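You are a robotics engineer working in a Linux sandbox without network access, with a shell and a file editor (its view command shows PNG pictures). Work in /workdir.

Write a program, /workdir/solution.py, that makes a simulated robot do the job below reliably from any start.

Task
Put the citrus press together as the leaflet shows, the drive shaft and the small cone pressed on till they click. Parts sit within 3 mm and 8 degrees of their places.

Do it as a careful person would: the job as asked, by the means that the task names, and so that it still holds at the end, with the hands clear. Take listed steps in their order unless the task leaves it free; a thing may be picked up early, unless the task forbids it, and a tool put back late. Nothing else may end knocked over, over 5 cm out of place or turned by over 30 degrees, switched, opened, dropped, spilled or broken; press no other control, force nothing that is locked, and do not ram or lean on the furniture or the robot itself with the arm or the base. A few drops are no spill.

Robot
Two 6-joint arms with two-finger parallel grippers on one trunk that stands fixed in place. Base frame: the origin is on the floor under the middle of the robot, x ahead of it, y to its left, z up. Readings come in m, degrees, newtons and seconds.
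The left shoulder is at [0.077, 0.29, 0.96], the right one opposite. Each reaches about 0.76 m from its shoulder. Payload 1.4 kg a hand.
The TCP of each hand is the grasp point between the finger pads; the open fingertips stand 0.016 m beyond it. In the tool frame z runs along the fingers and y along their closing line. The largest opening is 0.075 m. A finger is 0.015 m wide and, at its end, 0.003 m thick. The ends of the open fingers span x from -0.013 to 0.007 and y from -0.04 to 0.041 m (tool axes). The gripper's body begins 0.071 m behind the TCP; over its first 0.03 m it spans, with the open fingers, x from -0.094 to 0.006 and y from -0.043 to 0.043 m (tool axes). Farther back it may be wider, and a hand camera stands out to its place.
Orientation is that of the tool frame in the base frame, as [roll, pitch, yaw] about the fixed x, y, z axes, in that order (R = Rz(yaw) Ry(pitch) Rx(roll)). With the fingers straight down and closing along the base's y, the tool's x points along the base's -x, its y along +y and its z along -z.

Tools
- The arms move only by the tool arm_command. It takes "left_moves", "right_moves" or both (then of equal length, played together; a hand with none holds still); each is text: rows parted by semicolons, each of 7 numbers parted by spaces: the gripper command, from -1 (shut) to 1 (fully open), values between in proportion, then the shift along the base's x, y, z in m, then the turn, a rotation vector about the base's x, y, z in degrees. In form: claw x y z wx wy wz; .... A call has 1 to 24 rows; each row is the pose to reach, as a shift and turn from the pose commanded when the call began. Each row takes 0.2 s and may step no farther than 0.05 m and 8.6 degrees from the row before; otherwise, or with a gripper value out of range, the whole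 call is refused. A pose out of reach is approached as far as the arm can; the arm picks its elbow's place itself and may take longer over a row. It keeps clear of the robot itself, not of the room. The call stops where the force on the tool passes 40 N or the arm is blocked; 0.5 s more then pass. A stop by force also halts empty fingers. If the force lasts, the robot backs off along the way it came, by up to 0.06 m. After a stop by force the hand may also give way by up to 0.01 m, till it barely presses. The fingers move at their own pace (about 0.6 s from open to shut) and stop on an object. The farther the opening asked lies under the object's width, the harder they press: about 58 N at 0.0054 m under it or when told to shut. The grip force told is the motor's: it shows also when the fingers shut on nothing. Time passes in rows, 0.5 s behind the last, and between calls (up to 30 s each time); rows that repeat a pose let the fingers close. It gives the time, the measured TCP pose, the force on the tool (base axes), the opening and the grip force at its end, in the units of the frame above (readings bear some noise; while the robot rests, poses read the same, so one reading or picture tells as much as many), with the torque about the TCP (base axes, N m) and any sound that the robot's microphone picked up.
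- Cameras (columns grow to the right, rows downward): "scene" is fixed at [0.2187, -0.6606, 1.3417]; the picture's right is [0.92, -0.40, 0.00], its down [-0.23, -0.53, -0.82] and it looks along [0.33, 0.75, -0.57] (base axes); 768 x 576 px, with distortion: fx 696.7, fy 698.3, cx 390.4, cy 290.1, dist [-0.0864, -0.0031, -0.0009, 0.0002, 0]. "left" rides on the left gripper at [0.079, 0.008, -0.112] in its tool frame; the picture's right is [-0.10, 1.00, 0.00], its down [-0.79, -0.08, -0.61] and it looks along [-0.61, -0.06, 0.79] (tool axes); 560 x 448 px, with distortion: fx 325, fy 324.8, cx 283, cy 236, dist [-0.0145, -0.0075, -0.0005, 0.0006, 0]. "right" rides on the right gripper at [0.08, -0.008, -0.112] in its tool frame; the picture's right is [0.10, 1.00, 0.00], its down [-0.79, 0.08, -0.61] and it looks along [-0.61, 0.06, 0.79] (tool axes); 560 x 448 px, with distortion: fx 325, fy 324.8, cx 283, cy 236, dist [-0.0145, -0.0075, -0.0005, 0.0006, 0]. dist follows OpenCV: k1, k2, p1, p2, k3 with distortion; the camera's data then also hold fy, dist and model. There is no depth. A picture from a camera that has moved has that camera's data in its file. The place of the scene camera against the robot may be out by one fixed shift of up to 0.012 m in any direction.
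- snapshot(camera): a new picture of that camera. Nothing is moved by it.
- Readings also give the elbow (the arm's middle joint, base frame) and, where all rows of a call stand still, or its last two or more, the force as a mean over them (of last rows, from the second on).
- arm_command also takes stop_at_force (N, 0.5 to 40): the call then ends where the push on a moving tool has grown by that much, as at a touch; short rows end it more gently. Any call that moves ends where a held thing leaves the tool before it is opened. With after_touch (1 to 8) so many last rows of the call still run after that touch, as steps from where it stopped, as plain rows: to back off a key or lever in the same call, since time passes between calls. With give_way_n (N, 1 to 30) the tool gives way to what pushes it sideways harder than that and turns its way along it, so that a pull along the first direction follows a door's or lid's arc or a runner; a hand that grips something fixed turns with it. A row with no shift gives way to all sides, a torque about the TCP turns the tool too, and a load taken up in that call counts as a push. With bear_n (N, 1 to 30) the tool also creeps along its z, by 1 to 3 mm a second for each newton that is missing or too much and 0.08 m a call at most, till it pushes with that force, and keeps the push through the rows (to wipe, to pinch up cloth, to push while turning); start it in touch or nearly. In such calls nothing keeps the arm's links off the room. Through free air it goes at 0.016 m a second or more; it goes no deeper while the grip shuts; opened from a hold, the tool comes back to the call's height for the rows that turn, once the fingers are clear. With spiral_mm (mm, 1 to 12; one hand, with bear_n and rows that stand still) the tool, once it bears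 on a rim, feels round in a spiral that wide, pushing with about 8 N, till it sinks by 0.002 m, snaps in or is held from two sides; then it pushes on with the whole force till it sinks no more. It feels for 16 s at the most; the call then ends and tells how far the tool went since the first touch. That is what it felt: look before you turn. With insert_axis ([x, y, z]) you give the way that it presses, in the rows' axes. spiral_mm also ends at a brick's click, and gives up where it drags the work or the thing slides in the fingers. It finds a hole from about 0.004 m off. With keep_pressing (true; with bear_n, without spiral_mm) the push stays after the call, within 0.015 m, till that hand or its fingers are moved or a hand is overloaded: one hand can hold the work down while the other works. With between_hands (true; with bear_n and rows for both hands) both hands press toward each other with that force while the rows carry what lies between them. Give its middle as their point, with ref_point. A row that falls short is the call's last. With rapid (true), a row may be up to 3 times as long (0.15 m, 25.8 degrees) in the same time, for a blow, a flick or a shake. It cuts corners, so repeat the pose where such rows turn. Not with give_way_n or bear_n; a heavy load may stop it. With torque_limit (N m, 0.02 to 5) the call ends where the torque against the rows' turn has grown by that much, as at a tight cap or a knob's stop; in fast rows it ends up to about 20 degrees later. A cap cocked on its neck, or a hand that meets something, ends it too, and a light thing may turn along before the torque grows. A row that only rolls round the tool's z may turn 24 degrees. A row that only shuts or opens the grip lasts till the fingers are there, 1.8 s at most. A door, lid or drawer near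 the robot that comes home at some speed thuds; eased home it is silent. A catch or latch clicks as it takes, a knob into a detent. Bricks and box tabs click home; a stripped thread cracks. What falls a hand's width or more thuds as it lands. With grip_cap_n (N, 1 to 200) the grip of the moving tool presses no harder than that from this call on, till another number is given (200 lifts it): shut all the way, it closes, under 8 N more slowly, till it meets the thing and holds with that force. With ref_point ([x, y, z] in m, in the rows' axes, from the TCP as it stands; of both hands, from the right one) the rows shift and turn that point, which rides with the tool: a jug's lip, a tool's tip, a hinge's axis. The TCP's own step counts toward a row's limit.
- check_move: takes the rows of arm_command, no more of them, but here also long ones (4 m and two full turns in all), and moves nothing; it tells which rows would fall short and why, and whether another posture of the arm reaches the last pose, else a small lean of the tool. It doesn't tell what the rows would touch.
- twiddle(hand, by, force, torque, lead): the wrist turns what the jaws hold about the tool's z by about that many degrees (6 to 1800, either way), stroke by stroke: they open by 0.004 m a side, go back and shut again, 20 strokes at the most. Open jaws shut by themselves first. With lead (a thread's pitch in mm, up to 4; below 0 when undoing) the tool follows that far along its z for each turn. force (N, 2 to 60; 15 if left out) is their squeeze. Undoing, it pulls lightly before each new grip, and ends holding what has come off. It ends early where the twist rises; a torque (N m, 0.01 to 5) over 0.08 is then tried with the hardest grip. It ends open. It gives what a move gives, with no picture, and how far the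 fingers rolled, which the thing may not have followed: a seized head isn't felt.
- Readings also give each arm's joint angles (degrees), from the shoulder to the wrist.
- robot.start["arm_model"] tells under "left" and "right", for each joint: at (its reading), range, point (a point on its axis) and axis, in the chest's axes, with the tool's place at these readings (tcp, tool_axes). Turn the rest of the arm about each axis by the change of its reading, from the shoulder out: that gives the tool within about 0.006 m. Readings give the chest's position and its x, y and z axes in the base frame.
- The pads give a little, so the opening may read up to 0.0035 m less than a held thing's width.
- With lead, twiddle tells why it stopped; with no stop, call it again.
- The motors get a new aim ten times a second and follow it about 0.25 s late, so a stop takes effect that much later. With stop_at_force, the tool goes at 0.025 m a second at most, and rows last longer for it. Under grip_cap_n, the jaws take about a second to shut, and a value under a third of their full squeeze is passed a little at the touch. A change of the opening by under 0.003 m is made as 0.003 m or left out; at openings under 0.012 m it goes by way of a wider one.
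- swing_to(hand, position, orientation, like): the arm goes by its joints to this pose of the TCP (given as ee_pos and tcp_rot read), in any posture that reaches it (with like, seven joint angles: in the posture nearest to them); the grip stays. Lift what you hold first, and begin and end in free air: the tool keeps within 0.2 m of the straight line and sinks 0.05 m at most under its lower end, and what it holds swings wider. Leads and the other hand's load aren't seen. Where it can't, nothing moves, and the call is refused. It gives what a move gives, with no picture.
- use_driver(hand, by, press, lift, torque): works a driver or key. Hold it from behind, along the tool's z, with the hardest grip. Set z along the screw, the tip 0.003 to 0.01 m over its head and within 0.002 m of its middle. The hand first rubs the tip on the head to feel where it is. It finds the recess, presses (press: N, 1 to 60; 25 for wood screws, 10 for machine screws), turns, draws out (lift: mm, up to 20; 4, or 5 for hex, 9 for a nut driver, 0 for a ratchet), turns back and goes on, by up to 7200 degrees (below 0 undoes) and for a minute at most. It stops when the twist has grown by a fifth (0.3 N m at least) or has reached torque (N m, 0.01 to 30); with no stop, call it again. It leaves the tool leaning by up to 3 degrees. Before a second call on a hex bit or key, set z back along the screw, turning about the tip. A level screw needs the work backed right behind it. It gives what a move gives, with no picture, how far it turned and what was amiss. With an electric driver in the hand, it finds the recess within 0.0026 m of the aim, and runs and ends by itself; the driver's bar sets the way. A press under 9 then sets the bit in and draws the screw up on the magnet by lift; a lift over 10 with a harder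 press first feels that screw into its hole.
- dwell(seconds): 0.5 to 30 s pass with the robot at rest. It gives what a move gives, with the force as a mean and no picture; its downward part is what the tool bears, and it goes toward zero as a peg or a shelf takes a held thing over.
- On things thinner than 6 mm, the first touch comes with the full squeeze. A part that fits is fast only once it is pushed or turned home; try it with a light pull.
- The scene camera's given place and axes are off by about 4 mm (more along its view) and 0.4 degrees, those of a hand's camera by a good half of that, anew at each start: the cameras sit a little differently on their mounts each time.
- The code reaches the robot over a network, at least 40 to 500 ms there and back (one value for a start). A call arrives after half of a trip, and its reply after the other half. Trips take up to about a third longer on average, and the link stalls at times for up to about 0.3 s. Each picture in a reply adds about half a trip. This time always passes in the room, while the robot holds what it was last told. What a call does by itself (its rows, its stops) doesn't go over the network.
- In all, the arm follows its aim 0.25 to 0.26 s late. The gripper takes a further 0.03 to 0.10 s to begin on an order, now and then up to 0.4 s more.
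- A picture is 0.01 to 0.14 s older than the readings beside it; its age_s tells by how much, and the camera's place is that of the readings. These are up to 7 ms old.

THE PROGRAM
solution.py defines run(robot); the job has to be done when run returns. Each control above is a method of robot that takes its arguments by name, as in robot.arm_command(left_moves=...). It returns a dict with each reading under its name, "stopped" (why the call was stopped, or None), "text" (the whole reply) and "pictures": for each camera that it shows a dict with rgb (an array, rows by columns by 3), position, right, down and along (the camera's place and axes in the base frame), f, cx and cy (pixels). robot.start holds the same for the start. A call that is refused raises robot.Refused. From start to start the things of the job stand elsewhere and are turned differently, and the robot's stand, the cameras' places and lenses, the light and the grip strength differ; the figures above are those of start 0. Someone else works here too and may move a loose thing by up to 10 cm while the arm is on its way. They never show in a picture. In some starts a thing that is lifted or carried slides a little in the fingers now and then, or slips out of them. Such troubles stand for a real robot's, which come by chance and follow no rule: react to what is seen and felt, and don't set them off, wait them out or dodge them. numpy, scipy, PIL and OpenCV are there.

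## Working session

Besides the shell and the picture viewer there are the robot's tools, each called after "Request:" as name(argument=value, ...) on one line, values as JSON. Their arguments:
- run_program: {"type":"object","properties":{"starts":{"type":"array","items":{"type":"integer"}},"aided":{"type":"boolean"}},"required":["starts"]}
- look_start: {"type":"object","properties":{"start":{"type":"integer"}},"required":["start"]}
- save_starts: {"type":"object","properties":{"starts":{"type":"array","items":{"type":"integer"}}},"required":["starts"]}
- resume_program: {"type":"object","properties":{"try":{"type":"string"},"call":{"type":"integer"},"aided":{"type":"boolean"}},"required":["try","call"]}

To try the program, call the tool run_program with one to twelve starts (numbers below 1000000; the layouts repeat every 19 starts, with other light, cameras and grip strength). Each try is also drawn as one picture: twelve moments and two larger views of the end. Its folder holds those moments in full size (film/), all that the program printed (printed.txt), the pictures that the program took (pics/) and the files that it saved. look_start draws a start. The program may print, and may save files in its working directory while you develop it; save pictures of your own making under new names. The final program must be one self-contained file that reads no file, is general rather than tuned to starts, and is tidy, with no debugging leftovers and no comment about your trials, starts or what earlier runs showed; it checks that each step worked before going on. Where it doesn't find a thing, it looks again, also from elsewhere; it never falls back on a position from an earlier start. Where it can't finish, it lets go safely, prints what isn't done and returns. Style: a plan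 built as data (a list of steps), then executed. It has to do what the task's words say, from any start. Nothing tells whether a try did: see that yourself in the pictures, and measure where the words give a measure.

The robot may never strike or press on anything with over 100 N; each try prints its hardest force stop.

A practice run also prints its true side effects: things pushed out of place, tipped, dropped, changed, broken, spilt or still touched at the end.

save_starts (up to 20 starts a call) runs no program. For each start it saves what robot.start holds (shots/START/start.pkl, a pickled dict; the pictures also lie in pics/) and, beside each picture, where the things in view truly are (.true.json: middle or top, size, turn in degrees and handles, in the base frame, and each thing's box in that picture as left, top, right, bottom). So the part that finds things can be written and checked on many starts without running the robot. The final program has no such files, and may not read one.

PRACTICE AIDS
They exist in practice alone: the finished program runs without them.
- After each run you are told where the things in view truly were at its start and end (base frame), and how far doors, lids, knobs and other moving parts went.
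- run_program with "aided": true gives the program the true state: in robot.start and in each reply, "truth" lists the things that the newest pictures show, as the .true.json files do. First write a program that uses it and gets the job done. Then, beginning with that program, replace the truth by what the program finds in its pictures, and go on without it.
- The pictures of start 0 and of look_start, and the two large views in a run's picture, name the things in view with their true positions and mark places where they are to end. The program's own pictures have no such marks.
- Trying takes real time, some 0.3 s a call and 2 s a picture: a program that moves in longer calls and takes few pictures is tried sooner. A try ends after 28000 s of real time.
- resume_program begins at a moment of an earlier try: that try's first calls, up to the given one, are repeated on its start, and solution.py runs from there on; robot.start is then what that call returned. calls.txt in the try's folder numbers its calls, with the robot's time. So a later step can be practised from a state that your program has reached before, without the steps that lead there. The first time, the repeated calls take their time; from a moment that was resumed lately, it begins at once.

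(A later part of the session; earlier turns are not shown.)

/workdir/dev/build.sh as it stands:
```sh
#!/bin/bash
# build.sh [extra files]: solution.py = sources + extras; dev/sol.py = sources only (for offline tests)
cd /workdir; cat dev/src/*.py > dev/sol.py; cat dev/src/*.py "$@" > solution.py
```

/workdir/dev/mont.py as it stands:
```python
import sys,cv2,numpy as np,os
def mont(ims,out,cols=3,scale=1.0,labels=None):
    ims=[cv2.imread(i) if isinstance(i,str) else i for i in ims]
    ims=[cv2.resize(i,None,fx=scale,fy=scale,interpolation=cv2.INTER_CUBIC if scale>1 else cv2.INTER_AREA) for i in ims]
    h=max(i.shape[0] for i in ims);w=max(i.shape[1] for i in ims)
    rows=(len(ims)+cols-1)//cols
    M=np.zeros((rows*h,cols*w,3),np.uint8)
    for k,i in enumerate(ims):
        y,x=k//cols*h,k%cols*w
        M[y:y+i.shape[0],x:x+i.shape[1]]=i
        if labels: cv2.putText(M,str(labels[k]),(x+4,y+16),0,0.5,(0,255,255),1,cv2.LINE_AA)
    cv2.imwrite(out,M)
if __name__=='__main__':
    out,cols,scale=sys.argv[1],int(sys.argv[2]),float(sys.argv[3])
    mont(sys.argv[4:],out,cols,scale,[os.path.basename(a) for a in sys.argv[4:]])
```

```bash
cd /workdir && cat dev/src/50_plan.py dev/src/60_rig.py
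```

```text
# ---------------------------------------------------------------- the plan

TURN = 15
YAWS = np.arange(0, 360, TURN)
LEANS = (-35, -28, -14, 0, 8, 15, 22, 29, 36, 43, 50, 57)


@dataclass(frozen=True)
class Step:
    """One part of the leaflet. Lengths are in mm."""
    part: str
    seat: float                 # height of its foot over the base's foot
    width: float                # where the fingers take it
    tip: float                  # how high over its foot the fingertips are then
    gates: tuple                # heights over the seat at which it has to find its way into a close fit
    period: int = TURN          # turn after which it fits again
    sides: tuple = tuple(YAWS)  # headings from which the fingers can take it
    shut: float = 0             # the opening that holds it, where a full squeeze would squash it
    clicks: bool = False
    socket: bool = False        # its heading shows only from below


PLAN = [
    Step('drive shaft', seat=50, width=18, tip=30, gates=(14,), period=90, clicks=True),
    Step('seal ring', seat=50, width=30, tip=3.5, gates=(91, 66.3), shut=28),
    Step('jug', seat=50, width=37.2, tip=28, gates=(10.5,), period=360),
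    Step('strainer', seat=94.6, width=26.4, tip=8, gates=(46, 21.7)),
    Step('wiper', seat=101.3, width=24, tip=19, gates=(25,), period=90, sides=(45, 135, 225, 315)),
    Step('small cone', seat=128.3, width=42, tip=6, gates=(13,), period=90, clicks=True, socket=True),
    Step('large cone', seat=131.1, width=58, tip=4.5, gates=(20,)),
    Step('dust cover', seat=111.7, width=22, tip=82.5, gates=(9,)),
]


# ---------------------------------------------------------------- free space

FAR = 40 * MM
SKINS = {shape: shape.skin(spacing * MM) for shapes, spacing in (
    (FINGERS.values(), 5), ([PALM], 12), (ARM_LINKS.values(), 30), ([CAMERA, *SHAPES.values()], 8)) for shape in shapes}
MARGINS = {PALM: 4 * MM, CAMERA: 4 * MM, **dict.fromkeys(ARM_LINKS.values(), 10 * MM)}


class Space:
    """The free space for one arm, and ways through it.

    The bounds (near, far, right, left) enclose the parts on the table. The leaflet stands behind
    them, and whatever lies beside them is taken to be in the way.
    """

    def __init__(self, belief, bounds, hand):
        self.belief, self.bounds, self.hand = belief, bounds, hand
        held = [name for name in belief.things() if belief.parent[name] == hand]
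        self.load = [(SHAPES[name], belief.local[name]) for name in held]
        self.obstacles = [(shape, inverse(T), 25 * MM * (owner in SIDE))
                          for owner, shape, T in belief.bodies() if owner != hand and owner not in held]

    def gaps(self, points):
        """Distance of each point from the nearest obstacle, up to FAR."""
        x, y, z = points.T
        _, far, right, left = self.bounds
        floor = TABLE + np.clip(1.2 * (np.maximum(right - y, y - left) - 20 * MM), 0, 0.12)
        leaflet = np.maximum(far + 12 * MM + 0.25 * (z - TABLE) - x, z - 1.06)
        best = np.minimum.reduce([z - floor, leaflet, np.full(len(z), FAR)])
        for shape, into, margin in self.obstacles:
            local = carry(into, points)
            near = ((local - shape.middle) ** 2).sum(1) < (shape.size + FAR + margin) ** 2
            if near.any():
                best[near] = np.minimum(best[near], shape.distance(local[near]) - margin)
        return best

    def slack(self, joints, opening):
        """How far the arm and its load stay from everything at these readings, beyond their margins."""
        tcp = self.belief.tcp_at(self.hand, joints)
        bodies = [body for body in arm_bodies(self.hand, joints, tcp, opening) if body[0] is not ARM_LINKS[1]]
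        bodies += [(shape, tcp @ local) for shape, local in self.load]
        points = np.vstack([carry(T, SKINS[shape]) for shape, T in bodies])
        margins = np.concatenate([np.full(len(SKINS[shape]), MARGINS.get(shape, 0)) for shape, _ in bodies])
        gripper = points[:sum(len(SKINS[shape]) for shape, _ in bodies[:3])]
        from_shoulder = np.linalg.norm(gripper[:, :2] - shoulder(self.hand)[:2], axis=1).min() - 0.11
        as_read = carry(link_poses(self.hand, joints)[-1] @ inverse(tcp), gripper)   # the robot guards its stand by this
        return min((self.gaps(points) - margins).min(), from_shoulder, STAND.distance(as_read).min() + 3 * MM)

    def nearest_joints(self, tcp):
        return self.belief.reading_for(self.hand, tcp).clip(JOINT_LOW + 6, JOINT_HIGH - 6)

    def route(self, goal, opening):
        """Joint readings that lead to the goal's readings over everything in the way, and the way's least slack."""
        start = self.belief.joints[self.hand]
        ends = [self.belief.tcp_at(self.hand, joints) for joints in (start, goal)]
        wanted = min(20 * MM, self.slack(start, opening) - MM, self.slack(goal, opening) - MM)
        top = max(T[2, 3] for T in ends)
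        middle = (start + goal) / 2
        ready = np.array([middle[0], 5, 90, 70, 90, middle[5]])
        ways = [[start, goal]]
        for vias in ([], [ready]):
            for rise in (0, 0.025, 0.05, 0.09, 0.14, 0.2):
                up, over = (self.nearest_joints(raised(T, top + rise - T[2, 3])) for T in ends)
                ways.append([start, up, *vias, over, goal])
        best = None
        for way in ways:
            least = np.inf
            for joints in (q for a, b in zip(way, way[1:]) for q in between(self.hand, a, b, 15 * MM)):
                least = min(least, self.slack(joints, opening))
                if best and least <= best[1]:
                    break
            else:
                best = way, least
                if least >= wanted:
                    break
        return best


# ---------------------------------------------------------------- ways to take a part

LIFT = 45 * MM
REGRIP = 1.5        # what it costs to set a part down and take it anew
AWKWARD = 4.5       # over this cost, ways round are looked for


def grasp_pose(step, yaw, lean):
    """The TCP in the part's frame, with the fingertips on its axis."""
    return hand_pose(step.tip * MM * Z, yaw, lean) @ pose(-np.array([1 + np.clip(lean / 7, -4, 4), 0, 15.5]) * MM)


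def top_of(belief, name):
    """The height of a thing with all that sits on it."""
    return max(belief.where(thing)[2, 3] + SHAPES[thing].height
               for thing in [name] + [thing for thing in belief.things() if belief.parent[thing] == name])


def open_width(step):
    return min((step.width + 15) * MM, FULL_OPENING)


def approach_height(belief, step):
    """How far over its grip the fingertips are clear of a part, and of the press if it is on that."""
    crest = top_of(belief, belief.parent[step.part] or step.part)
    return crest - belief.where(step.part)[2, 3] - step.tip * MM


class Site:
    """A place for a part, and how awkward it is for a hand to stand at it there and to rise from it."""

    def __init__(self, belief, bounds, step, place, rise):
        self.step, self.place, self.rise, self.spaces = step, place, rise, {}
        for hand in SIDE:
            alone = belief.copy()
            alone.put(step.part, None, place, LYING_LOOSE)
            alone.joints.pop(OTHER[hand])
            self.spaces[hand] = Space(alone, bounds, hand)

    def cost(self, hand, grasp, least_slack=0.5 * MM):
        space, tcp = self.spaces[hand], self.place @ grasp
        postures = [space.belief.reading_for(hand, raised(tcp, height)) for height in (0, self.rise / 2, self.rise)]
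        room = min(map(joint_room, postures))
        if room < 2:
            return np.inf
        tightness = 0
        for joints in postures:
            slack = space.slack(joints, open_width(self.step))
            if slack < least_slack:
                return np.inf
            tightness += 2 * MM / (slack - least_slack + 1.5 * MM)
        roll, spin = abs(postures[0][4] - 90), abs(postures[0][5])
        return max(0, 14 - room) ** 2 / 50 + roll / 60 + spin / 150 + tightness + self.hidden(hand, tcp)

    def hidden(self, hand, tcp):
        """The share of the part that other things hide from the hand's camera."""
        shape, space = SHAPES[self.step.part], self.spaces[hand]
        points = carry(self.place, arc(0.7 * shape.radius, 0.7 * shape.height, 0, 315, 8))
        eye = (tcp @ space.belief.local[hand + ' lens'])[:3, 3]
        return np.any([other.hides(carry(into, points), carry(into, eye))
                       for other, into, _ in space.obstacles if other is not shape], axis=0).mean()

    @cached_property
    def costs(self):
        """The cost for each hand, lean and yaw."""
        return np.array([[[self.cost(hand, grasp_pose(self.step, yaw, lean)) + abs(lean - 22) / 50
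                           for yaw in YAWS] for lean in LEANS] for hand in SIDE])

    def roomy(self):
        """For each turn of the part on the table here, whether it stays clear of the other things."""
        shape, space = SHAPES[self.step.part], self.spaces['left']
        others = copy.copy(space)
        others.obstacles = [obstacle for obstacle in space.obstacles if obstacle[0] is not shape]
        points = SKINS[shape][SKINS[shape][:, 2] > 8 * MM]
        return np.array([others.gaps(carry(self.place @ turn(Z, spin), points)).min() > 6 * MM for spin in YAWS])


def free_spots(belief, bounds, part, shunned=None):
    """Up to two places among the things on the table with room for the part, well away from a shunned thing."""
    near, far, right, left = bounds
    x, y = GRID[..., 0], GRID[..., 1]
    room = np.minimum.reduce([x - near + 15 * MM, x - 0.2, far - x + 10 * MM, y - right + 15 * MM, left - y + 15 * MM])
    for name in belief.things():
        if name != part and belief.parent[name] is None:
            reach = 0.13 if name == shunned else SHAPES[name].radius if name == 'jug' else SHAPES[name].reach
            room = np.minimum(room, np.linalg.norm(GRID - belief.where(name)[:3, 3], axis=2) - reach)
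    room -= min(SHAPES[part].reach, 52 * MM)
    score = (room > 10 * MM) * (room.clip(0, 50 * MM) + 0.25 * (1 - np.hypot(x - 0.4, y / 2)))
    return [pose(GRID[spot]) for spot in peaks(score, 2, 15, 0.5)]


@dataclass
class Move:
    """How to take a part, and where to set it down if it isn't to go straight to its seat."""
    cost: float
    step: Step = None
    hand: str = None
    grasp: np.ndarray = None
    stop: np.ndarray = None


def cheapest(moves):
    return min(moves, key=lambda move: move.cost, default=Move(np.inf))


def legs(step, here, there):
    """The cost of a carry between two sites, by the part's turn here, its turn there, hand, lean and side."""
    yaws = (YAWS[:, None] + step.sides) % 360 // TURN
    return np.moveaxis(here[:, :, yaws], 2, 0)[:, None] + np.moveaxis(there[:, :, yaws], 2, 0)


def first_leg(step, here, there, rest, place=None):
    """The best carry between two sites, where rest is the cost still to come for each turn of the part there."""
    total = legs(step, here, there)[0] + rest[:, None, None, None]
    spin, hand, lean, side = np.unravel_index(total.argmin(), total.shape)
    return Move(total.min(), step, list(SIDE)[hand], grasp_pose(step, step.sides[side], LEANS[lean]),
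                None if place is None else place @ turn(Z, YAWS[spin]))


def start_costs(belief, bounds, step, failed):
    """The costs of taking a part from where it stands, raised for grips like those that failed."""
    start = upright(belief.where(step.part))
    costs = Site(belief, bounds, step, start, approach_height(belief, step) + 28 * MM).costs
    for part, hand, yaw in failed:
        costs[list(SIDE).index(hand), :, np.abs(wrap(YAWS + heading(start) - yaw)) < 20] += 1.5 * (part == step.part)
    return costs


def next_move(belief, bounds, step, seat, heading_known, failed):
    """The first leg of the easiest way to get a part to its seat (a Site)."""
    here, there = start_costs(belief, bounds, step, failed), seat.costs
    if not heading_known:
        best_quarter = there.reshape(len(SIDE), len(LEANS), -1, step.period // TURN).min(2)
        there = np.minimum(best_quarter, 9).mean(2, keepdims=True).repeat(len(YAWS), 2)
    at_seat = np.where(YAWS % step.period, np.inf, 0)

    def onward(costs, ahead, rest):
        return (legs(step, costs, ahead).min((2, 3, 4)) + rest).min(1) + REGRIP

    moves = [first_leg(step, here, there, at_seat)]
    if moves[0].cost > AWKWARD and here.min() < np.inf and step.part != 'drive shaft':
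        on_the_spot = [upright(belief.where(step.part))] * (belief.parent[step.part] is None)
        for place in on_the_spot + free_spots(belief, bounds, step.part):
            site = Site(belief, bounds, step, place, LIFT)
            blocked = np.where(site.roomy(), 0, np.inf)
            rest = onward(site.costs, there, at_seat) + blocked
            rest = np.minimum(rest, onward(site.costs, site.costs, rest) + blocked)
            moves.append(first_leg(step, here, site.costs, rest, place))
    return cheapest(moves)


def clearing_moves(belief, bounds, step, seat, heading_known, failed):
    """The moves that take a neighbour out of a part's way, each with the cost of the whole way."""
    for other in PLAN[PLAN.index(step) + 1:]:
        if belief.knows(other.part) and np.linalg.norm(belief.where(other.part, step.part)[:2, 3]) < 0.17:
            without = belief.copy()
            without.forget(other.part)
            rest = next_move(without, bounds, step, seat, heading_known, failed).cost + REGRIP
            for place in free_spots(belief, bounds, other.part, step.part) if rest < np.inf else ():
                site = Site(belief, bounds, other, place, LIFT)
                yield first_leg(other, start_costs(belief, bounds, other, failed), site.costs,
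                                np.where(site.roomy(), rest, np.inf), place)
# ---------------------------------------------------------------- the robot

class Rig:
    """Moves the arms and takes pictures, and keeps the belief up to date with both."""

    def __init__(self, robot):
        self.robot, self.reading = robot, robot.start
        self.belief = first_belief(robot.start)
        self.command = {hand: read_pose(robot.start, hand) for hand in SIDE}
        self.opening = dict.fromkeys(SIDE, FULL_OPENING)
        self.bounds = 0.3, 0.5, -0.1, 0.1
        self.votes = {}
        self.clicked = False

    def space(self, hand):
        return Space(self.belief, self.bounds, hand)

    def holder(self, name):
        parent = self.belief.parent.get(name)
        return parent if parent in SIDE else None

    def play(self, hand, poses):
        """Commands the TCP through poses, given as they would be read."""
        claw = 2 * self.opening[hand] / FULL_OPENING - 1
        for first in range(0, len(poses), 24):
            rows = [np.r_[claw, gap(self.command[hand], T) / (1, 1, 1, DEG, DEG, DEG)] for T in poses[first:first + 24]]
            moves = '; '.join(' '.join(f'{value:.5f}' for value in row) for row in rows)
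            try:
                self.reading = self.robot.arm_command(**{hand + '_moves': moves})
            except self.robot.Refused as refusal:
                raise Trouble(f'a move was refused: {refusal}') from refusal
            for side in SIDE:
                self.belief.follow(side, read_pose(self.reading, side), self.reading[side + '_grip_width'])
            self.clicked |= any(sound in str(self.reading.get('heard')) for sound in ('snap', 'click'))
            if self.reading['stopped']:
                self.command[hand] = read_pose(self.reading, hand)
                raise Trouble(self.reading['stopped'])
            self.command[hand] = poses[first + len(rows) - 1]

    def set_fingers(self, hand, opening):
        self.opening[hand] = opening
        self.play(hand, [self.command[hand]] * 6)

    def drive(self, hand, goal, stride, rest=1):
        """Takes the command straight to the given joint readings, and rests there for so many rows."""
        path = between(hand, joints_for(hand, self.command[hand]), goal, stride)
        poses = [link_poses(hand, joints)[-1] for joints in path]
        self.play(hand, poses + poses[-1:] * rest)

    def travel(self, hand, goal):
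        """Takes the arm to the given joint readings over everything in the way."""
        space = self.space(hand)
        way, slack = space.route(goal, max(self.belief.opening[hand], self.opening[hand]))
        if slack < -3 * MM:
            raise Trouble(f'there is no free way for the {hand} arm')
        for corner in way[1:]:
            if np.abs(corner - self.belief.joints[hand]).max() > 1:
                self.drive(hand, corner, (22 if space.load else 35) * MM)

    def slide(self, hand, step, stride=10 * MM):
        """Moves the TCP straight by a true shift and turn. Gives how much of that the arm still owes."""
        before = self.belief.where(hand)
        whole = gap(read_pose(self.reading, hand), link_poses(hand, self.belief.reading_for(hand, moved(before, step)))[-1])
        count = int(max(np.linalg.norm(whole[:3]) / stride, np.linalg.norm(whole[3:]) / (3 * DEG))) + 1
        self.play(hand, [moved(self.command[hand], share * whole) for share in np.r_[np.arange(1, count + 1) / count, 1]])
        return step - gap(before, self.belief.where(hand))

    def rise(self, hand, height):
        """Takes the hand straight up, as far as its joints let it."""
        tcp = self.belief.where(hand)
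        heights = [h for h in np.linspace(height, 0, 9) if joint_room(self.belief.reading_for(hand, raised(tcp, h))) > 0]
        if heights and heights[0] > MM:
            self.slide(hand, np.r_[heights[0] * Z, 0, 0, 0])

    def miss(self, name, goal):
        """How far a frame is from a pose: sideways and upward in mm, and turned in degrees."""
        step = gap(goal, self.belief.where(name))
        return np.array([np.linalg.norm(step[:2]) / MM, step[2] / MM, np.linalg.norm(step[3:]) / DEG])

    def way_to(self, hand, name, goal):
        """The hand's shift and turn that takes the named frame, its own or its load's, to the goal."""
        return gap(self.belief.where(hand), goal @ self.belief.where(hand, name))

    def bring(self, hand, name, goal, within, tries=4):
        """Corrects the soft arm till the frame is at the goal. A height that is good enough is left as it is."""
        for _ in range(tries):
            miss = self.miss(name, goal)
            if all(np.abs(miss) <= within):
                break
            self.slide(hand, self.way_to(hand, name, raised(goal, miss[1] * MM * (abs(miss[1]) <= within[1]))))

    def thread(self, hand, name, goal, height):
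        """Moves a frame along the upright through the goal, to a height in mm over it. False if it is held up."""
        owed = np.zeros(6)
        sense = np.sign(height - self.miss(name, goal)[1])
        while (left := sense * (height - (now := self.miss(name, goal)[1]))) > 1:
            owed[2] = sense * max(sense * owed[2], 0)
            if abs(owed[2]) > 13 * MM:
                return False
            steering = 0.6 * self.way_to(hand, name, raised(goal, now * MM))
            if np.linalg.norm(owed[:2]) > 4 * MM or np.linalg.norm(owed[3:]) > 2.5 * DEG:
                steering = -0.3 * owed * (1, 1, 0, 1, 1, 1)
            stride = np.clip(left - 5, min(left + 0.5, 5), 10)
            owed += self.slide(hand, steering + np.r_[sense * stride * MM * Z, 0, 0, 0], 5 * MM)
        return True

    def wiggle(self, hand, name, twist):
        """Circles a held thing on the rim that it rests on, and twists it to and fro, to let it drop in."""
        grasp = self.belief.where(hand, name)
        middle = self.command[hand] @ inverse(grasp)
        swell = np.r_[np.linspace(0.2, 1, 20), 0.6, 0.3, 0, 0]
        self.play(hand, [pose(7 * MM * size * np.array([np.cos(k), np.sin(k), 0])) @ middle
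                         @ turn(Z, twist * size * np.sin(0.7 * k)) @ grasp for k, size in enumerate(swell)])

    def press(self, hand, stance, point, force):
        """Pushes straight down at a point, with the arm at the joint readings stance.

        The wrist is far softer than the shoulder, so a command that merely lies deeper would shove
        the work sideways. Each joint is sent as far beyond its place as the force bends it.
        """
        twists = joint_twists(hand, link_poses(hand, stance + self.belief.joint_errors(hand)))
        bend = twists @ np.r_[-Z, np.cross(point, -Z)] * force / STIFFNESS
        self.drive(hand, (stance + bend).clip(JOINT_LOW, JOINT_HIGH), 8 * MM, rest=3)

    def ease(self, hand):
        """Takes the strain off the arm, which would plunge on letting go."""
        self.drive(hand, joints_for(hand, raised(read_pose(self.reading, hand), 2 * MM)), 20 * MM)

    def look(self, camera):
        return View(camera, self.robot.snapshot(camera=camera)['pictures'][camera])

    def track(self, view, leave_out=()):
        """Fits all known things to a picture. Gives the quality for each one that should be in it."""
        belief = self.belief
        if view.camera in SIDE and view.camera not in map(self.holder, belief.things()):
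            fitted, quality = view.fit(belief, view.camera)
            belief = fitted if quality and quality > TRACKED else belief
        outlines = {name: view.outline(belief, name) for name in belief.things() if name not in leave_out}
        names = sorted((name for name in outlines if outlines[name]),
                       key=lambda name: -outlines[name].weights.sum() * SHARPNESS[name] ** 3)
        best = None
        for first in range(min(3, len(names))):
            result, seen = belief, {}
            for name in 2 * (names[first:] + names[:first]):
                if seen.get(name, 0) < TRACKED:
                    fitted, quality = view.fit(result, name)
                    seen[name] = quality or 0.0
                    result = fitted if seen[name] >= TRACKED else result
            good = [quality for quality in seen.values() if quality >= TRACKED]
            if best is None or sum(good) > best[0]:
                best = sum(good), result, seen
            if len(good) >= min(3, 0.6 * len(names)) and np.mean(good) > 0.8:
                break
        _, self.belief, seen = best or (0, belief, {})
        return seen

    def refit(self, view, name, doubt):
        """Fits a thing again on the guess that it has shifted. Gives the quality."""
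        trial = self.belief.copy()
        trial.loosen(name, doubt)
        fitted, quality = view.fit(trial, name)
        quality = (quality or 0.0) * view.colour_fit(fitted, name)
        if quality >= TRACKED:
            self.belief = fitted
        return quality

    def vote(self, view, name):
        """Counts what a picture tells of a thing's heading, and turns the belief if it is outvoted."""
        self.votes[name] = self.votes.get(name, 0) + view.heading_votes(self.belief, name)
        error = wrap(self.votes[name].argmax() * HEADING_STEP - heading(self.belief.where(name)), HEADINGS[name][0])
        if abs(error) > 1.5 * HEADING_STEP:
            self.belief.respin(name, error)
            self.belief.loosen(name, variance(0.5, 0, 0, 6))
            self.refit(view, name, variance(0, 0, 0, 0))

    def search(self, view, name, perches=()):
        """Seeks a thing in one picture: all over the table, and on the perches (parent, pose, doubt)."""
        belief = self.belief.copy()
        belief.forget(name)
        results = [view.try_at(belief, name, *perch) for perch in perches] + [view.find(belief, name)]
        fitted, quality = max(results, key=lambda result: result[1] or 0)
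        if not quality or quality < FOUND:
            return False
        self.belief = fitted
        self.votes.pop(name, None)
        return True
```

```bash
cd /workdir && cat dev/src/70_job.py
```

```text
# ---------------------------------------------------------------- the job

NEEDED = ['base', 'shaft holder'] + [step.part for step in PLAN]
SWEEP = [(0.42, 0), (0.3, -0.13), (0.3, 0.08), (0.55, -0.15), (0.55, 0.08)]
HOVER = 14 * MM
ATTEMPTS = 7


@dataclass
class Target:
    """Where a held part is to go: a pose in a frame (None for the room), and the close fits on the way down."""
    frame: str
    local: np.ndarray
    gates: tuple = ()
    clicks: bool = False


def viewing_pose(target, distance, yaw, slant):
    """The TCP pose from which the hand's camera sees the target at that distance and slant from the vertical."""
    sight = carry(turn(Z, yaw) @ turn(Y, -slant), -Z)
    return hand_pose(target - distance * sight, yaw, slant - 20) @ pose((-0.079, 0, 0.112))


class Job:
    def __init__(self, robot):
        self.rig = Rig(robot)
        self.done = []
        self.step = None
        self.failed = []            # (part, hand, yaw) of the grips that came to nothing
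        self.sweeps = Counter()     # how often each thing was sought everywhere in vain
        self.heading_known = True
        self.origin = None          # where the part in hand was taken from

    def where(self, name, frame=None):
        return self.rig.belief.where(name, frame)

    def park(self, hand):
        goal = joints_for(hand, hand_pose((0.25, 0.45 * SIDE[hand], 0.97), 30 * SIDE[hand], 10))
        if np.abs(goal - self.rig.belief.joints[hand]).max() > 5:
            self.rig.travel(hand, goal)

    # ------------------------------------------------------------ finding things

    def missing(self):
        return [name for name in NEEDED if not self.rig.belief.knows(name) and name not in self.done]

    def perches(self, name):
        """Where a thing may be other than on the table."""
        knows, found = self.rig.belief.knows, []
        if name == 'drive shaft' and knows('shaft holder'):
            found.append(('shaft holder', pose(5 * MM * Z), variance(0.7, 0.3, 0.7, 8)))
        if self.step and name == self.step.part and self.origin and knows('base'):
            heights = np.arange(self.step.seat * MM, top_of(self.rig.belief, 'base') - TABLE + 6 * MM, 9 * MM)
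            found += [('base', pose(height * Z), variance(2, 4, 6, 8)) for height in heights]
        return found

    def observe(self, view, leave_out=()):
        """Takes in a picture: tracks the known things, notes those that are gone, and seeks the missing ones."""
        rig = self.rig
        seen = rig.track(view, leave_out)
        for name, quality in seen.items():
            if quality < TRACKED and rig.belief.parent.get(name, '') is None and view.bare(rig.belief, name) > 0.15:
                seen[name] = rig.refit(view, name, LYING_LOOSE)
                if seen[name] < TRACKED and not rig.search(view, name) and view.bare(rig.belief, name) > 0.5:
                    rig.belief.forget(name)
                if name == 'shaft holder' and rig.belief.parent.get('drive shaft') == name:
                    rig.belief.forget('drive shaft')
        for name in SHARPNESS:
            wanted = name in self.missing() or name == 'yoghurt dome' and not self.step and not rig.belief.knows(name)
            if wanted and rig.search(view, name, self.perches(name)):
                seen[name] = 1.0
        for name in HEADINGS:
            loose = rig.belief.knows(name) and rig.belief.parent[name] in (None, 'shaft holder')
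            if loose and seen.get(name, 0) >= TRACKED and rig.belief.parent.get('jug') != name:
                rig.vote(view, name)
        self.enclose()
        return seen

    def enclose(self):
        """Sets the bounds round the things on the table. Once the work has begun they only grow."""
        rig = self.rig
        corners = [np.reshape(rig.bounds, (2, 2)).T] * bool(self.step)
        corners += [self.where(name)[:2, 3] + SHAPES[name].radius * np.array([[-1], [1]])
                    for name in NEEDED if rig.belief.parent.get(name, '') is None]
        if corners:
            (near, right), (far, left) = np.vstack(corners).min(0), np.vstack(corners).max(0)
            rig.bounds = near, far, right, left

    def view_from(self, hand, target):
        """Takes a hand's camera to a free place from which it sees the target, and looks."""
        rig, space = self.rig, self.rig.space(hand)
        for distance, yaw, slant in product((0.31, 0.38), (65, 50, 35, 80), (42, 35, 50, 28, 58, 66)):
            joints = rig.belief.reading_for(hand, viewing_pose(target, distance, -SIDE[hand] * yaw, slant))
            if joint_room(joints) > 6 and space.slack(joints, FULL_OPENING) > 25 * MM:
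                rig.travel(hand, joints)
                return self.observe(rig.look(hand))
        return {}

    def seek(self, *needed):
        """Looks from one place after another for what is missing; again and again only for what is needed."""
        def wanting():
            return [name for name in self.missing() if self.sweeps[name] < (3 if name in needed else 1)]

        busy = self.step and self.rig.holder(self.step.part)
        level = TABLE + (0.14 if self.done and 'base' in wanting() else 0.04)
        for spot in SWEEP:
            for hand in SIDE:
                if wanting() and hand != busy:
                    self.park(OTHER[hand])
                    self.view_from(hand, np.r_[spot, level])
            if wanting():
                self.observe(self.rig.look('scene'))
        self.sweeps = Counter({name: self.sweeps[name] + 1 for name in self.missing()})
        for name in set(needed) & set(self.missing()):
            raise Trouble(f'the {name} is nowhere to be seen')

    def survey(self):
        for camera in ('scene', 'left', 'right'):
            self.observe(View(camera, self.rig.robot.start['pictures'][camera]))
        if not self.rig.belief.knows('base'):
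            self.seek()
        for hand in SIDE:
            if self.rig.belief.knows('base'):
                self.park(OTHER[hand])
                self.view_from(hand, self.where('base')[:3, 3] + 0.04 * Z)

    # ------------------------------------------------------------ taking a part

    def seat(self, spin=0):
        return Target('base', pose(self.step.seat * MM * Z, spin * DEG * Z), self.step.gates, self.step.clicks)

    def goal(self, target):
        return upright(self.where(target.frame) @ target.local)

    def headroom(self, target):
        """How far over the target a part hangs free."""
        if target.frame == 'base':
            return top_of(self.rig.belief, 'base') - self.goal(target)[2, 3] + HOVER
        return LIFT if target.frame else 2 * HOVER

    def site(self, target):
        return Site(self.rig.belief, self.rig.bounds, self.step, self.goal(target), self.headroom(target))

    def present_place(self):
        frame = self.rig.belief.parent[self.step.part]
        return Target(frame, self.where(self.step.part, frame), (17,) if frame == 'shaft holder' else ())

    def sight(self, hand, expected):
        """Looks at the part that the hand is about to take."""
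        part = self.step.part
        seen = self.observe(self.rig.look(hand))
        if not self.rig.belief.knows(part) or any(self.rig.miss(part, expected)[[0, 2]] > (25, 25)):
            raise Trouble('it is not where it was')
        if seen.get(part, TRACKED) < 0.7 * TRACKED:
            self.rig.belief.forget(part)
            raise Trouble('it does not look as it should')

    def pick(self, move):
        rig, step, hand = self.rig, self.step, move.hand
        start = self.where(step.part)

        def stance(height):
            return raised(upright(self.where(step.part)) @ move.grasp, height)

        over = approach_height(rig.belief, step)
        self.park(OTHER[hand])
        rig.opening[hand] = open_width(step)
        rig.travel(hand, rig.belief.reading_for(hand, stance(over + 28 * MM)))
        self.sight(hand, start)
        self.failed.append((step.part, hand, heading(stance(0) @ turn(Y, 180))))
        rig.bring(hand, hand, stance(over + 14 * MM), (1.5, 5, 1.5))
        rig.bring(hand, hand, stance(8 * MM), (3, 3, 2), 2)
        self.sight(hand, start)
        rig.bring(hand, hand, stance(0), (0.8, 0.9, 1.5))
        rig.set_fingers(hand, step.shut * MM)
        if abs(rig.belief.opening[hand] / MM + 1.5 - step.width) > 3.5:
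            raise Trouble('the fingers missed it')
        place = self.present_place()
        self.origin = place if place.frame != 'base' else self.origin
        rig.votes.pop(step.part, None)
        rig.belief.grip(step.part, hand)
        if place.frame:
            rig.belief.loosen(place.frame, variance(1.5, 0, 0, 0))
            if not rig.thread(hand, step.part, self.goal(place), (self.headroom(place) - 10 * MM) / MM):
                raise Trouble('it is stuck')
        rig.rise(hand, 15 * MM if place.frame else LIFT)
        self.watch()

    def fetch(self, step):
        """Gets the part into a hand, in a grip from which it can go to its seat."""
        rig = self.rig
        for _ in range(5):
            self.step = step
            self.seek(step.part, 'base')
            problem = rig.belief, rig.bounds, step, self.site(self.seat()), self.heading_known, self.failed
            move = next_move(*problem)
            if move.cost > 2 * AWKWARD:
                move = cheapest([move, *clearing_moves(*problem)])
            if move.cost == np.inf:
                raise Trouble('no grip takes it to its seat')
            self.step = move.step
            self.pick(move)
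            if move.stop is None:
                return
            self.put(Target(None, move.stop))
            self.failed = []
        raise Trouble('it is still not in a good grip')

    def watch(self):
        """Looks at the held part and what lies round it. Gives the quality with which each thing was seen."""
        rig, step = self.rig, self.step
        hand, belief = rig.holder(step.part), rig.belief
        squashed = step.shut and rig.reading[hand + '_gripper_force'] < 4
        if not squashed:
            belief.loosen(step.part, belief.sliding(step.part, 0.4, 0.8))
        view = rig.look(hand)
        seen = self.observe(view, [step.part] * bool(squashed))
        quality = view.fit(rig.belief, step.part)[1] if squashed else seen.get(step.part)
        if (quality or 0) < 0.85 * TRACKED:
            quality = rig.refit(view, step.part, rig.belief.sliding(step.part, 4, 10))
        empty = rig.belief.opening[hand] < (step.width - 6) * MM
        if empty or quality < TRACKED and step.shut and view.colour_fit(rig.belief, step.part) < 0.3:
            rig.belief.forget(step.part)
            raise Trouble('it slipped out of the fingers')
        return seen

    def inspect(self):
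        """Shows the part's underside to the other hand's camera, to learn the socket's heading."""
        rig, part = self.rig, self.step.part
        hand = rig.holder(part)
        other, side = OTHER[hand], SIDE[hand]
        rig.travel(hand, rig.belief.reading_for(hand, hand_pose((0.37, 0.05 * side, 1.04), -65 * side, 76)))
        self.watch()
        for distance in (0.24, 0.28):
            tcp = hand_pose((0, 0, 0), 75 * side, 70)
            tcp[:3, 3] = self.where(part)[:3, 3] - carry(tcp @ rig.belief.local[other + ' lens'], distance * Z)
            rig.travel(other, rig.belief.reading_for(other, tcp))
            view = rig.look(other)
            spin = view.socket_heading(rig.belief, part) if rig.track(view).get(part, 0) >= TRACKED else None
            if spin is not None:
                rig.belief.respin(part, spin)
                self.heading_known = True
                return self.park(other)
        self.park(other)
        raise Trouble('its socket cannot be made out')

    # ------------------------------------------------------------ placing a part

    def easiest(self, target, spins):
        """The target, turned by that one of the spins at which the present grip does best; None if none will do."""
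        hand = self.rig.holder(self.step.part)
        site, grasp = self.site(target), self.where(hand, self.step.part)
        cost, spin = min((site.cost(hand, turn(Z, spin) @ grasp, -1.5 * MM), spin) for spin in spins)
        return replace(target, local=target.local @ turn(Z, spin)) if cost < np.inf else None

    def aim(self, target, both=False):
        """Looks at the held part and at what it is to go on; with the other hand's camera too, if need be."""
        marks = ['base'] + self.done if target.frame == 'base' else [target.frame] * bool(target.frame)
        qualities = [quality for name, quality in self.watch().items() if name in marks]
        if both or marks and max(qualities, default=0) < TRACKED:
            seen = self.view_from(OTHER[self.rig.holder(self.step.part)], self.goal(target)[:3, 3])
            qualities += [quality for name, quality in seen.items() if name in marks]
        if max(qualities, default=TRACKED) < TRACKED:
            self.rig.belief.forget(target.frame)
            raise Trouble(f'the {target.frame} is not where it was')

    def pass_gate(self, target, gate):
        """Lines the part up over a close fit and leads it in."""
        rig, part = self.rig, self.step.part
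        hand = rig.holder(part)
        for again in (False, True):
            rig.thread(hand, part, self.goal(target), gate + 7)
            self.aim(target, both=again)
            rig.bring(hand, part, raised(self.goal(target), (gate + 4) * MM), (0.6, 1.5, 1.2), 5)
            if rig.thread(hand, part, self.goal(target), gate - 4):
                return
            rig.wiggle(hand, part, 10 * (self.step.period > TURN))
            if rig.miss(part, self.goal(target))[1] < gate - 3:
                return
            rig.ease(hand)
        raise Trouble('it does not find its way in')

    def push_home(self, target):
        """Presses harder and harder till the part clicks, or sits if it has no catch."""
        rig, part = self.rig, self.step.part
        hand = rig.holder(part)
        rig.thread(hand, part, self.goal(target), 3)
        stance, point = rig.belief.joints[hand], carry(self.where(part), self.step.tip * MM * Z)
        for force in (4, 10, 16, 21, 26, 31) if target.clicks else (4, 8, 12):
            rig.press(hand, stance, point, force)
            aside, over, _ = rig.miss(part, self.goal(target))
            home = rig.clicked if target.clicks else over < 1.5
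            if home or aside > 10:
                break
        rig.ease(hand)
        if target.frame:
            rig.belief.loosen(target.frame, variance(1, 0, 0, 0.5))
        if not home and not target.clicks:
            self.watch()
            home = rig.miss(part, self.goal(target))[1] < 2.5
        if not home:
            raise Trouble('it does not go home')

    def put(self, target):
        """Carries the held part to the target, seats it and lets go."""
        rig, step = self.rig, self.step
        hand = rig.holder(step.part)
        self.park(OTHER[hand])
        hover = raised(self.goal(target), self.headroom(target))
        rig.travel(hand, rig.belief.reading_for(hand, hover @ self.where(hand, step.part)))
        self.aim(target)
        if np.linalg.norm(self.goal(target)[:2, 3] - hover[:2, 3]) > 25 * MM:
            raise Trouble(f'the {target.frame} is not where it was')
        rig.bring(hand, step.part, raised(self.goal(target), self.headroom(target)), (2, 5, 2), 3)
        rig.clicked = False
        for gate in target.gates:
            self.pass_gate(target, gate)
        self.push_home(target)
        spin = heading(inverse(self.goal(target)) @ self.where(step.part))
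        rig.set_fingers(hand, open_width(step))
        doubt = variance(0.5, 2, 2, 3) if target.frame else variance(2.5, 0.2, 0.1, 3)
        rig.belief.put(step.part, target.frame, target.local @ turn(Z, spin), doubt)
        self.withdraw(hand)

    def withdraw(self, hand):
        """Lifts a hand, with its load, clear of what it stands at."""
        rig, tcp = self.rig, self.where(hand)
        lowest = min([tcp[2, 3] - 18 * MM] + [self.where(name)[2, 3] for name in NEEDED if rig.holder(name) == hand])
        tops = [self.where(name)[2, 3] + SHAPES[name].height for name in rig.belief.things() if not rig.holder(name)
                and np.linalg.norm(self.where(name)[:2, 3] - tcp[:2, 3]) < SHAPES[name].radius + 50 * MM]
        rig.rise(hand, max(tops + [TABLE + 50 * MM]) + 25 * MM - lowest)

    def seated(self):
        """Whether the part is believed to sit in its place."""
        step = self.step
        if self.rig.belief.parent.get(step.part) != 'base':
            return False
        T = self.where(step.part, 'base')
        askew = abs(wrap(heading(T), step.period)) if step.period > TURN else 0
        return np.hypot(*T[:2, 3]) < 2.5 * MM and abs(T[2, 3] / MM - step.seat) < 2.5 and tilt(T) < 5 and askew < 6

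    def check(self, hand):
        """Looks whether the part sits, if need be from elsewhere too."""
        rig, part = self.rig, self.step.part
        seen = self.observe(rig.look(hand))
        for viewer in (OTHER[hand], hand):
            if self.step.clicks or seen.get(part, 0) >= TRACKED and self.seated():
                return
            if rig.belief.knows(part):
                self.park(OTHER[viewer])
                seen = self.view_from(viewer, self.where(part)[:3, 3])
        if seen.get(part, 0) < TRACKED:
            rig.belief.forget(part)
        if not self.seated():
            raise Trouble('it does not sit in its place')

    def set_aside(self):
        """Sets the held part down where it was taken from, or on a free spot."""
        rig = self.rig
        spots = [Target(None, spot) for spot in free_spots(rig.belief, rig.bounds, self.step.part)]
        for target in [self.origin] + spots:
            if target.frame is None or rig.belief.knows(target.frame):
                target = self.easiest(target, YAWS[self.site(target).roomy()] if target.frame is None else YAWS)
                if target:
                    return self.put(target)
        raise Trouble('there is no place to set it down')

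    def mount(self):
        """Puts the held part in its seat and checks it."""
        step = self.step
        hand = self.rig.holder(step.part)
        self.seek('base')
        if step.socket:
            self.inspect()
        target = self.easiest(self.seat(), range(0, 360, step.period))
        if target is None:
            self.set_aside()
            raise Trouble('it needs another grip')
        self.put(target)
        self.check(hand)

    # ------------------------------------------------------------ working through the plan

    def recover(self):
        """After trouble, gets both hands free of whatever they touch."""
        rig = self.rig
        for hand in SIDE:
            if self.where(hand)[2, 3] < TABLE + 0.2:
                rig.ease(hand)
                if rig.holder(self.step.part) != hand:
                    rig.set_fingers(hand, open_width(self.step))
                self.withdraw(hand)
        if rig.holder(self.step.part):
            self.watch()

    def carry_out(self, step):
        """Works at one step till it is seen to be done. Gives whether it is."""
        self.step, self.failed, self.origin, self.heading_known = step, [], None, not step.socket
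        self.rig.clicked = False
        for attempt in range(ATTEMPTS):
            try:
                if attempt:
                    self.recover()
                    if self.step is not step and self.rig.holder(self.step.part):
                        self.set_aside()
                    self.step = step
                    self.seek(step.part, 'base')
                if not (self.rig.clicked if step.clicks else self.seated()):
                    if not self.rig.holder(step.part):
                        self.fetch(step)
                    self.mount()
                self.done.append(step.part)
                return True
            except Trouble as trouble:
                print(f'{step.part}: {trouble}')
        return False

    def finish(self):
        """Sets down what is still held, and clears both hands."""
        if self.step and self.rig.holder(self.step.part):
            with suppress(Trouble):
                self.recover()
            with suppress(Trouble):
                if self.rig.holder(self.step.part):
                    self.set_aside()
        for hand in SIDE:
            with suppress(Trouble):
                self.park(hand)


def run(robot):
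    job = Job(robot)
    with suppress(Trouble):
        job.survey()
    for step in PLAN:
        if not job.carry_out(step):
            break
    job.finish()
    left = [step.part for step in PLAN if step.part not in job.done]
    print('Not done: ' + ', '.join(left) if left else 'The citrus press is together.')
```

```bash
cd /workdir && ls runs tmp | head -150; cat dev/dv.py dev/sv.py tmp/h1.py; nproc; free -g
```

```text
runs:
002_start17
003_start2
004_start12
005_start10
006_start2
007_start7
008_start2
009_start2
010_start0
010_start2
011_start0
012_start8
013_start8
014_start8
015_start22
015_start24
015_start26
015_start27
015_start31
015_start37

tmp:
V003.pkl
V004.pkl
a.png
b.png
c.py
c2.py
col.py
f.py
f2.py
f3.py
f4.py
g.py
g2.py
g3.py
g4.py
h.py
h1.py
k.py
k1.py
k2.py
k3.py
kp.py
leaf0.png
m.py
m1.py
o.py
o1
o1.py
o2
p1.py
p2.py
pa.txt
pb.txt
pc.txt
pl.py
r.py
r1.py
s.py
s1.py
sc0.png
sc1.png
sc2.png
sc3.png
sc4.png
scenes.pkl
sol_010.py
src_v1
t1.py
t2.py
t3.py
t4.py
t5.py
t6.py
t7.py
views.pkl
views2.pkl
views3.pkl
import sys,time,pickle,glob,json; sys.path.insert(0,'/workdir/dev')
from sol import *
from mont import mont
np.set_printoptions(precision=4, suppress=True, linewidth=200)
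TN={'citrus press base':'base','juice jug':'jug','pulp strainer':'strainer','pulp wiper':'wiper','clear dome':'yoghurt dome'}
import functools
@functools.lru_cache(2)
def _log(run): return pickle.load(open(sorted(glob.glob(f'/workdir/runs/{run}*/log.pkl'))[0],'rb'))
def load(run): d=_log(run); return d[0] if isinstance(d,tuple) else d
def truth_of(lst): return {TN.get(t['name'],t['name']):t for t in lst}
def shot(s):
    st=pickle.load(open(f'/workdir/shots/{s}/start.pkl','rb')); T={}
    for f in glob.glob(f'/workdir/shots/{s}/pics/*.true.json'):
        d=json.load(open(f)); T.update(truth_of(d if isinstance(d,list) else d.get('things',d.get('truth',[]))))
    return st,T
def draw(v,b,names=None,around=None,size=500,zoom=None,flip=True):
    names=names or b.things()+([v.camera] if v.camera in SIDE else [])
    f=-1 if v.camera in SIDE and flip else 1; h,w=v.image.shape[:2]
    if around is None: k=(zoom or 1); dim=(int(w*k),int(h*k)); c=np.array([w-1,h-1])/2
    else:
        P=v.pixel(carry(b.where(around,v.lens),SHAPES[around].skin(0.005))); lo,hi=P.min(0),P.max(0); c=(lo+hi)/2; k=zoom or size/((hi-lo).max()*1.15+14); dim=(size,size)
    k*=f; M=np.array([[k,0,dim[0]/2-k*c[0]],[0,k,dim[1]/2-k*c[1]]])
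    im=cv2.warpAffine(np.ascontiguousarray(v.data['rgb'][:,:,::-1]),M,dim,flags=cv2.INTER_CUBIC)
    for n in names:
        if n=='-': continue
        o=v.outline(b,n)
        if o is None: continue
        for p in o.pixels@M[:,:2].T+M[:,2]: cv2.circle(im,tuple(np.int32(p*16)),16 if abs(k)>1.6 else 8,(255,0,255) if n not in('seal ring','wiper') else (255,255,0),-1,cv2.LINE_AA,4)
    return im
ORDER=['base','strainer','large cone','wiper','seal ring','small cone','shaft holder','drive shaft','dust cover','jug','yoghurt dome']
def frames(L,b):
    """yields views in order, following the readings in belief holder b[0]"""
    for i,(n,kw,o) in enumerate(L):
        if 'left_ee_pos' in o:
            for h in SIDE: b[0].follow(h,read_pose(o,h),o[h+'_grip_width'])
        for c,p in o.get('pictures',{}).items(): yield i,View(c,p),truth_of(o.get('truth',[]))
def short(n): return n.split()[-1][:3]+n[0]
def true_belief(s):
    st,T=shot(s); b=first_belief(st)
    for n,t in T.items():
        if n in SHAPES:
            P=pose([*t['centre'][:2],TABLE+(0.005 if n=='drive shaft' else 0)],Z*t['yaw']*DEG)
            b.put(n,None,P@pose(-0.005*X) if n=='jug' else P,LYING_LOOSE)
    c=[(b.where(n)[:2,3],SHAPES[n].radius) for n in b.things() if n!='yoghurt dome']
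    return b,(min(p[0]-r for p,r in c),max(p[0]+r for p,r in c),min(p[1]-r for p,r in c),max(p[1]+r for p,r in c))
def views(run):
    d=_log(run); V=d[1] if isinstance(d,tuple) else pickle.load(open(sorted(glob.glob(f'/workdir/runs/{run}*/views.pkl'))[0],'rb')); out=[]
    for i,c,d,x,y in V:
        d=d if d['rgb'].ndim==3 else dict(d,rgb=cv2.imdecode(d['rgb'],1)); a,b=Belief(),Belief(); a.__dict__,b.__dict__=x,y; out.append((i,c,d,a,b))
    return out
"""sv.py run around|- cols size view... : overlays of logged views (prefix b = belief before, r = raw)"""
from dv import *
run,around,cols,size=sys.argv[1:5]; V=views(run); ims=[]; lab=[]
for a in sys.argv[5:]:
    i,c,d,x,y=V[int(a.lstrip('br'))]; b=x if a[0]=='b' else y
    ims.append(draw(View(c,d),b,['-'] if a[0]=='r' else None,around=None if around=='-' else around,size=int(size),zoom=float(size)/560 if around=='-' else None)); lab.append('v%s #%d'%(a,i))
mont(ims,'/workdir/tmp/a.png',int(cols),1,lab)
import sys; sys.path.insert(0,'/workdir/dev')
from dv import *
np.set_printoptions(precision=0, suppress=True, linewidth=250)
V=views(sys.argv[1]); tot=0
for k in range(int(sys.argv[2])):
    i,c,d,x,y=V[k]
    b=V[1][3] if k==0 else y
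    if not b.knows('base'): continue
    v=View(c,d); vt=v.heading_votes(b,'base'); tot=tot+vt
    print(k,c,'belief %.0f'%heading(b.where('base')),'best',wrap(vt.argmax()*5),'total',wrap(tot.argmax()*5)); print('   ',vt.reshape(-1,2).max(1))
2
               total        used        free      shared  buff/cache   available
Mem:               3           0           3           0           0           3
Swap:              0           0           0
```

```bash
cd /workdir && dev/build.sh dev/hook.py && cd dev && python sv.py 015_start27 base 4 400 r1 r2 r3 r4 1 2 3 4 r8 8 r9 9 && python ../tmp/h1.py 015_start27 10
```

```text
0 scene belief -83 best -80.0 total -80.0
    [ 2.  2.  2.  5.  6.  9. 10. 13. 13. 11. 10.  7.  6.  6.  7.  7.  9.  8.  9.  9.  7.  6.  9. 13. 13. 17. 17. 19. 23. 17. 12. 10.  8.  6.  4.  1.]
1 left belief -81 best -115.0 total -80.0
    [ 4.  3.  5.  4.  4.  3.  5.  4.  5.  4.  3.  5.  6.  3.  1.  1.  2.  2.  5.  6. 11. 11. 14. 14. 16. 14. 15. 15. 13. 10.  9.  7.  6.  7.  7.  5.]
2 right belief -81 best -90.0 total -80.0
    [ 7.  6.  7.  7.  7.  8.  7.  5.  7.  7.  7.  6.  4.  3.  3.  4.  5.  7.  7.  7.  6.  7. 10. 11. 12. 14. 17. 21. 17. 13.  7.  3.  1. -0. -0.  4.]
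3 left belief -81 best 105.0 total -85.0
    [10. 11.  9.  7.  4.  3.  5.  6.  8. 13. 16. 11.  6.  1. -4. -2. -3. -4.  0.  4.  3.  3.  2.  3. 10. 11. 12. 13. 14. 11. 13.  7.  3.  5.  6.  8.]
4 right belief -81 best 75.0 total -90.0
    [-3. -0. -0. -0.  3.  6.  9. 14. 12. 10.  9.  6.  6.  5.  5.  6.  9.  9. 10.  9.  6.  6.  6.  9.  9. 10.  8.  8.  8.  7.  5. -0. -1. -2. -2. -3.]
5 left belief -81 best -125.0 total -90.0
    [ 0.  0.  0.  0.  0.  0.  0.  0.  0.  0.  0.  0.  0.  0.  0. -1. -2. -3. -3. -3. -3. -2.  1.  5.  4.  4.  4.  2.  1.  0.  0.  0.  0.  0.  0.  0.]
6 left belief -81 best 0.0 total -90.0
    [0. 0. 0. 0. 0. 0. 0. 0. 0. 0. 0. 0. 0. 0. 0. 0. 0. 0. 0. 0. 0. 0. 0. 0. 0. 0. 0. 0. 0. 0. 0. 0. 0. 0. 0. 0.]
7 left belief -81 best 0.0 total -90.0
    [0. 0. 0. 0. 0. 0. 0. 0. 0. 0. 0. 0. 0. 0. 0. 0. 0. 0. 0. 0. 0. 0. 0. 0. 0. 0. 0. 0. 0. 0. 0. 0. 0. 0. 0. 0.]
8 left belief -82 best 115.0 total -90.0
    [10.  6.  2. -0.  2.  8. 14. 19. 28. 31. 33. 34. 27. 23. 20. 17. 16. 20. 20. 17. 11.  3. -1.  1.  3.  5.  9. 10.  6.  2. -0. -1.  1.  3.  5.  9.]
9 left belief -87 best 100.0 total 100.0
    [ 5.  4.  1.  2.  7. 12. 14. 17. 30. 34. 44. 32. 29. 27. 18. 11. 10. 13. 14. 11.  2. -1. -1. -1. -0.  0.  3.  5.  4.  1. -1. -1. -1. -0.  0.  3.]
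```

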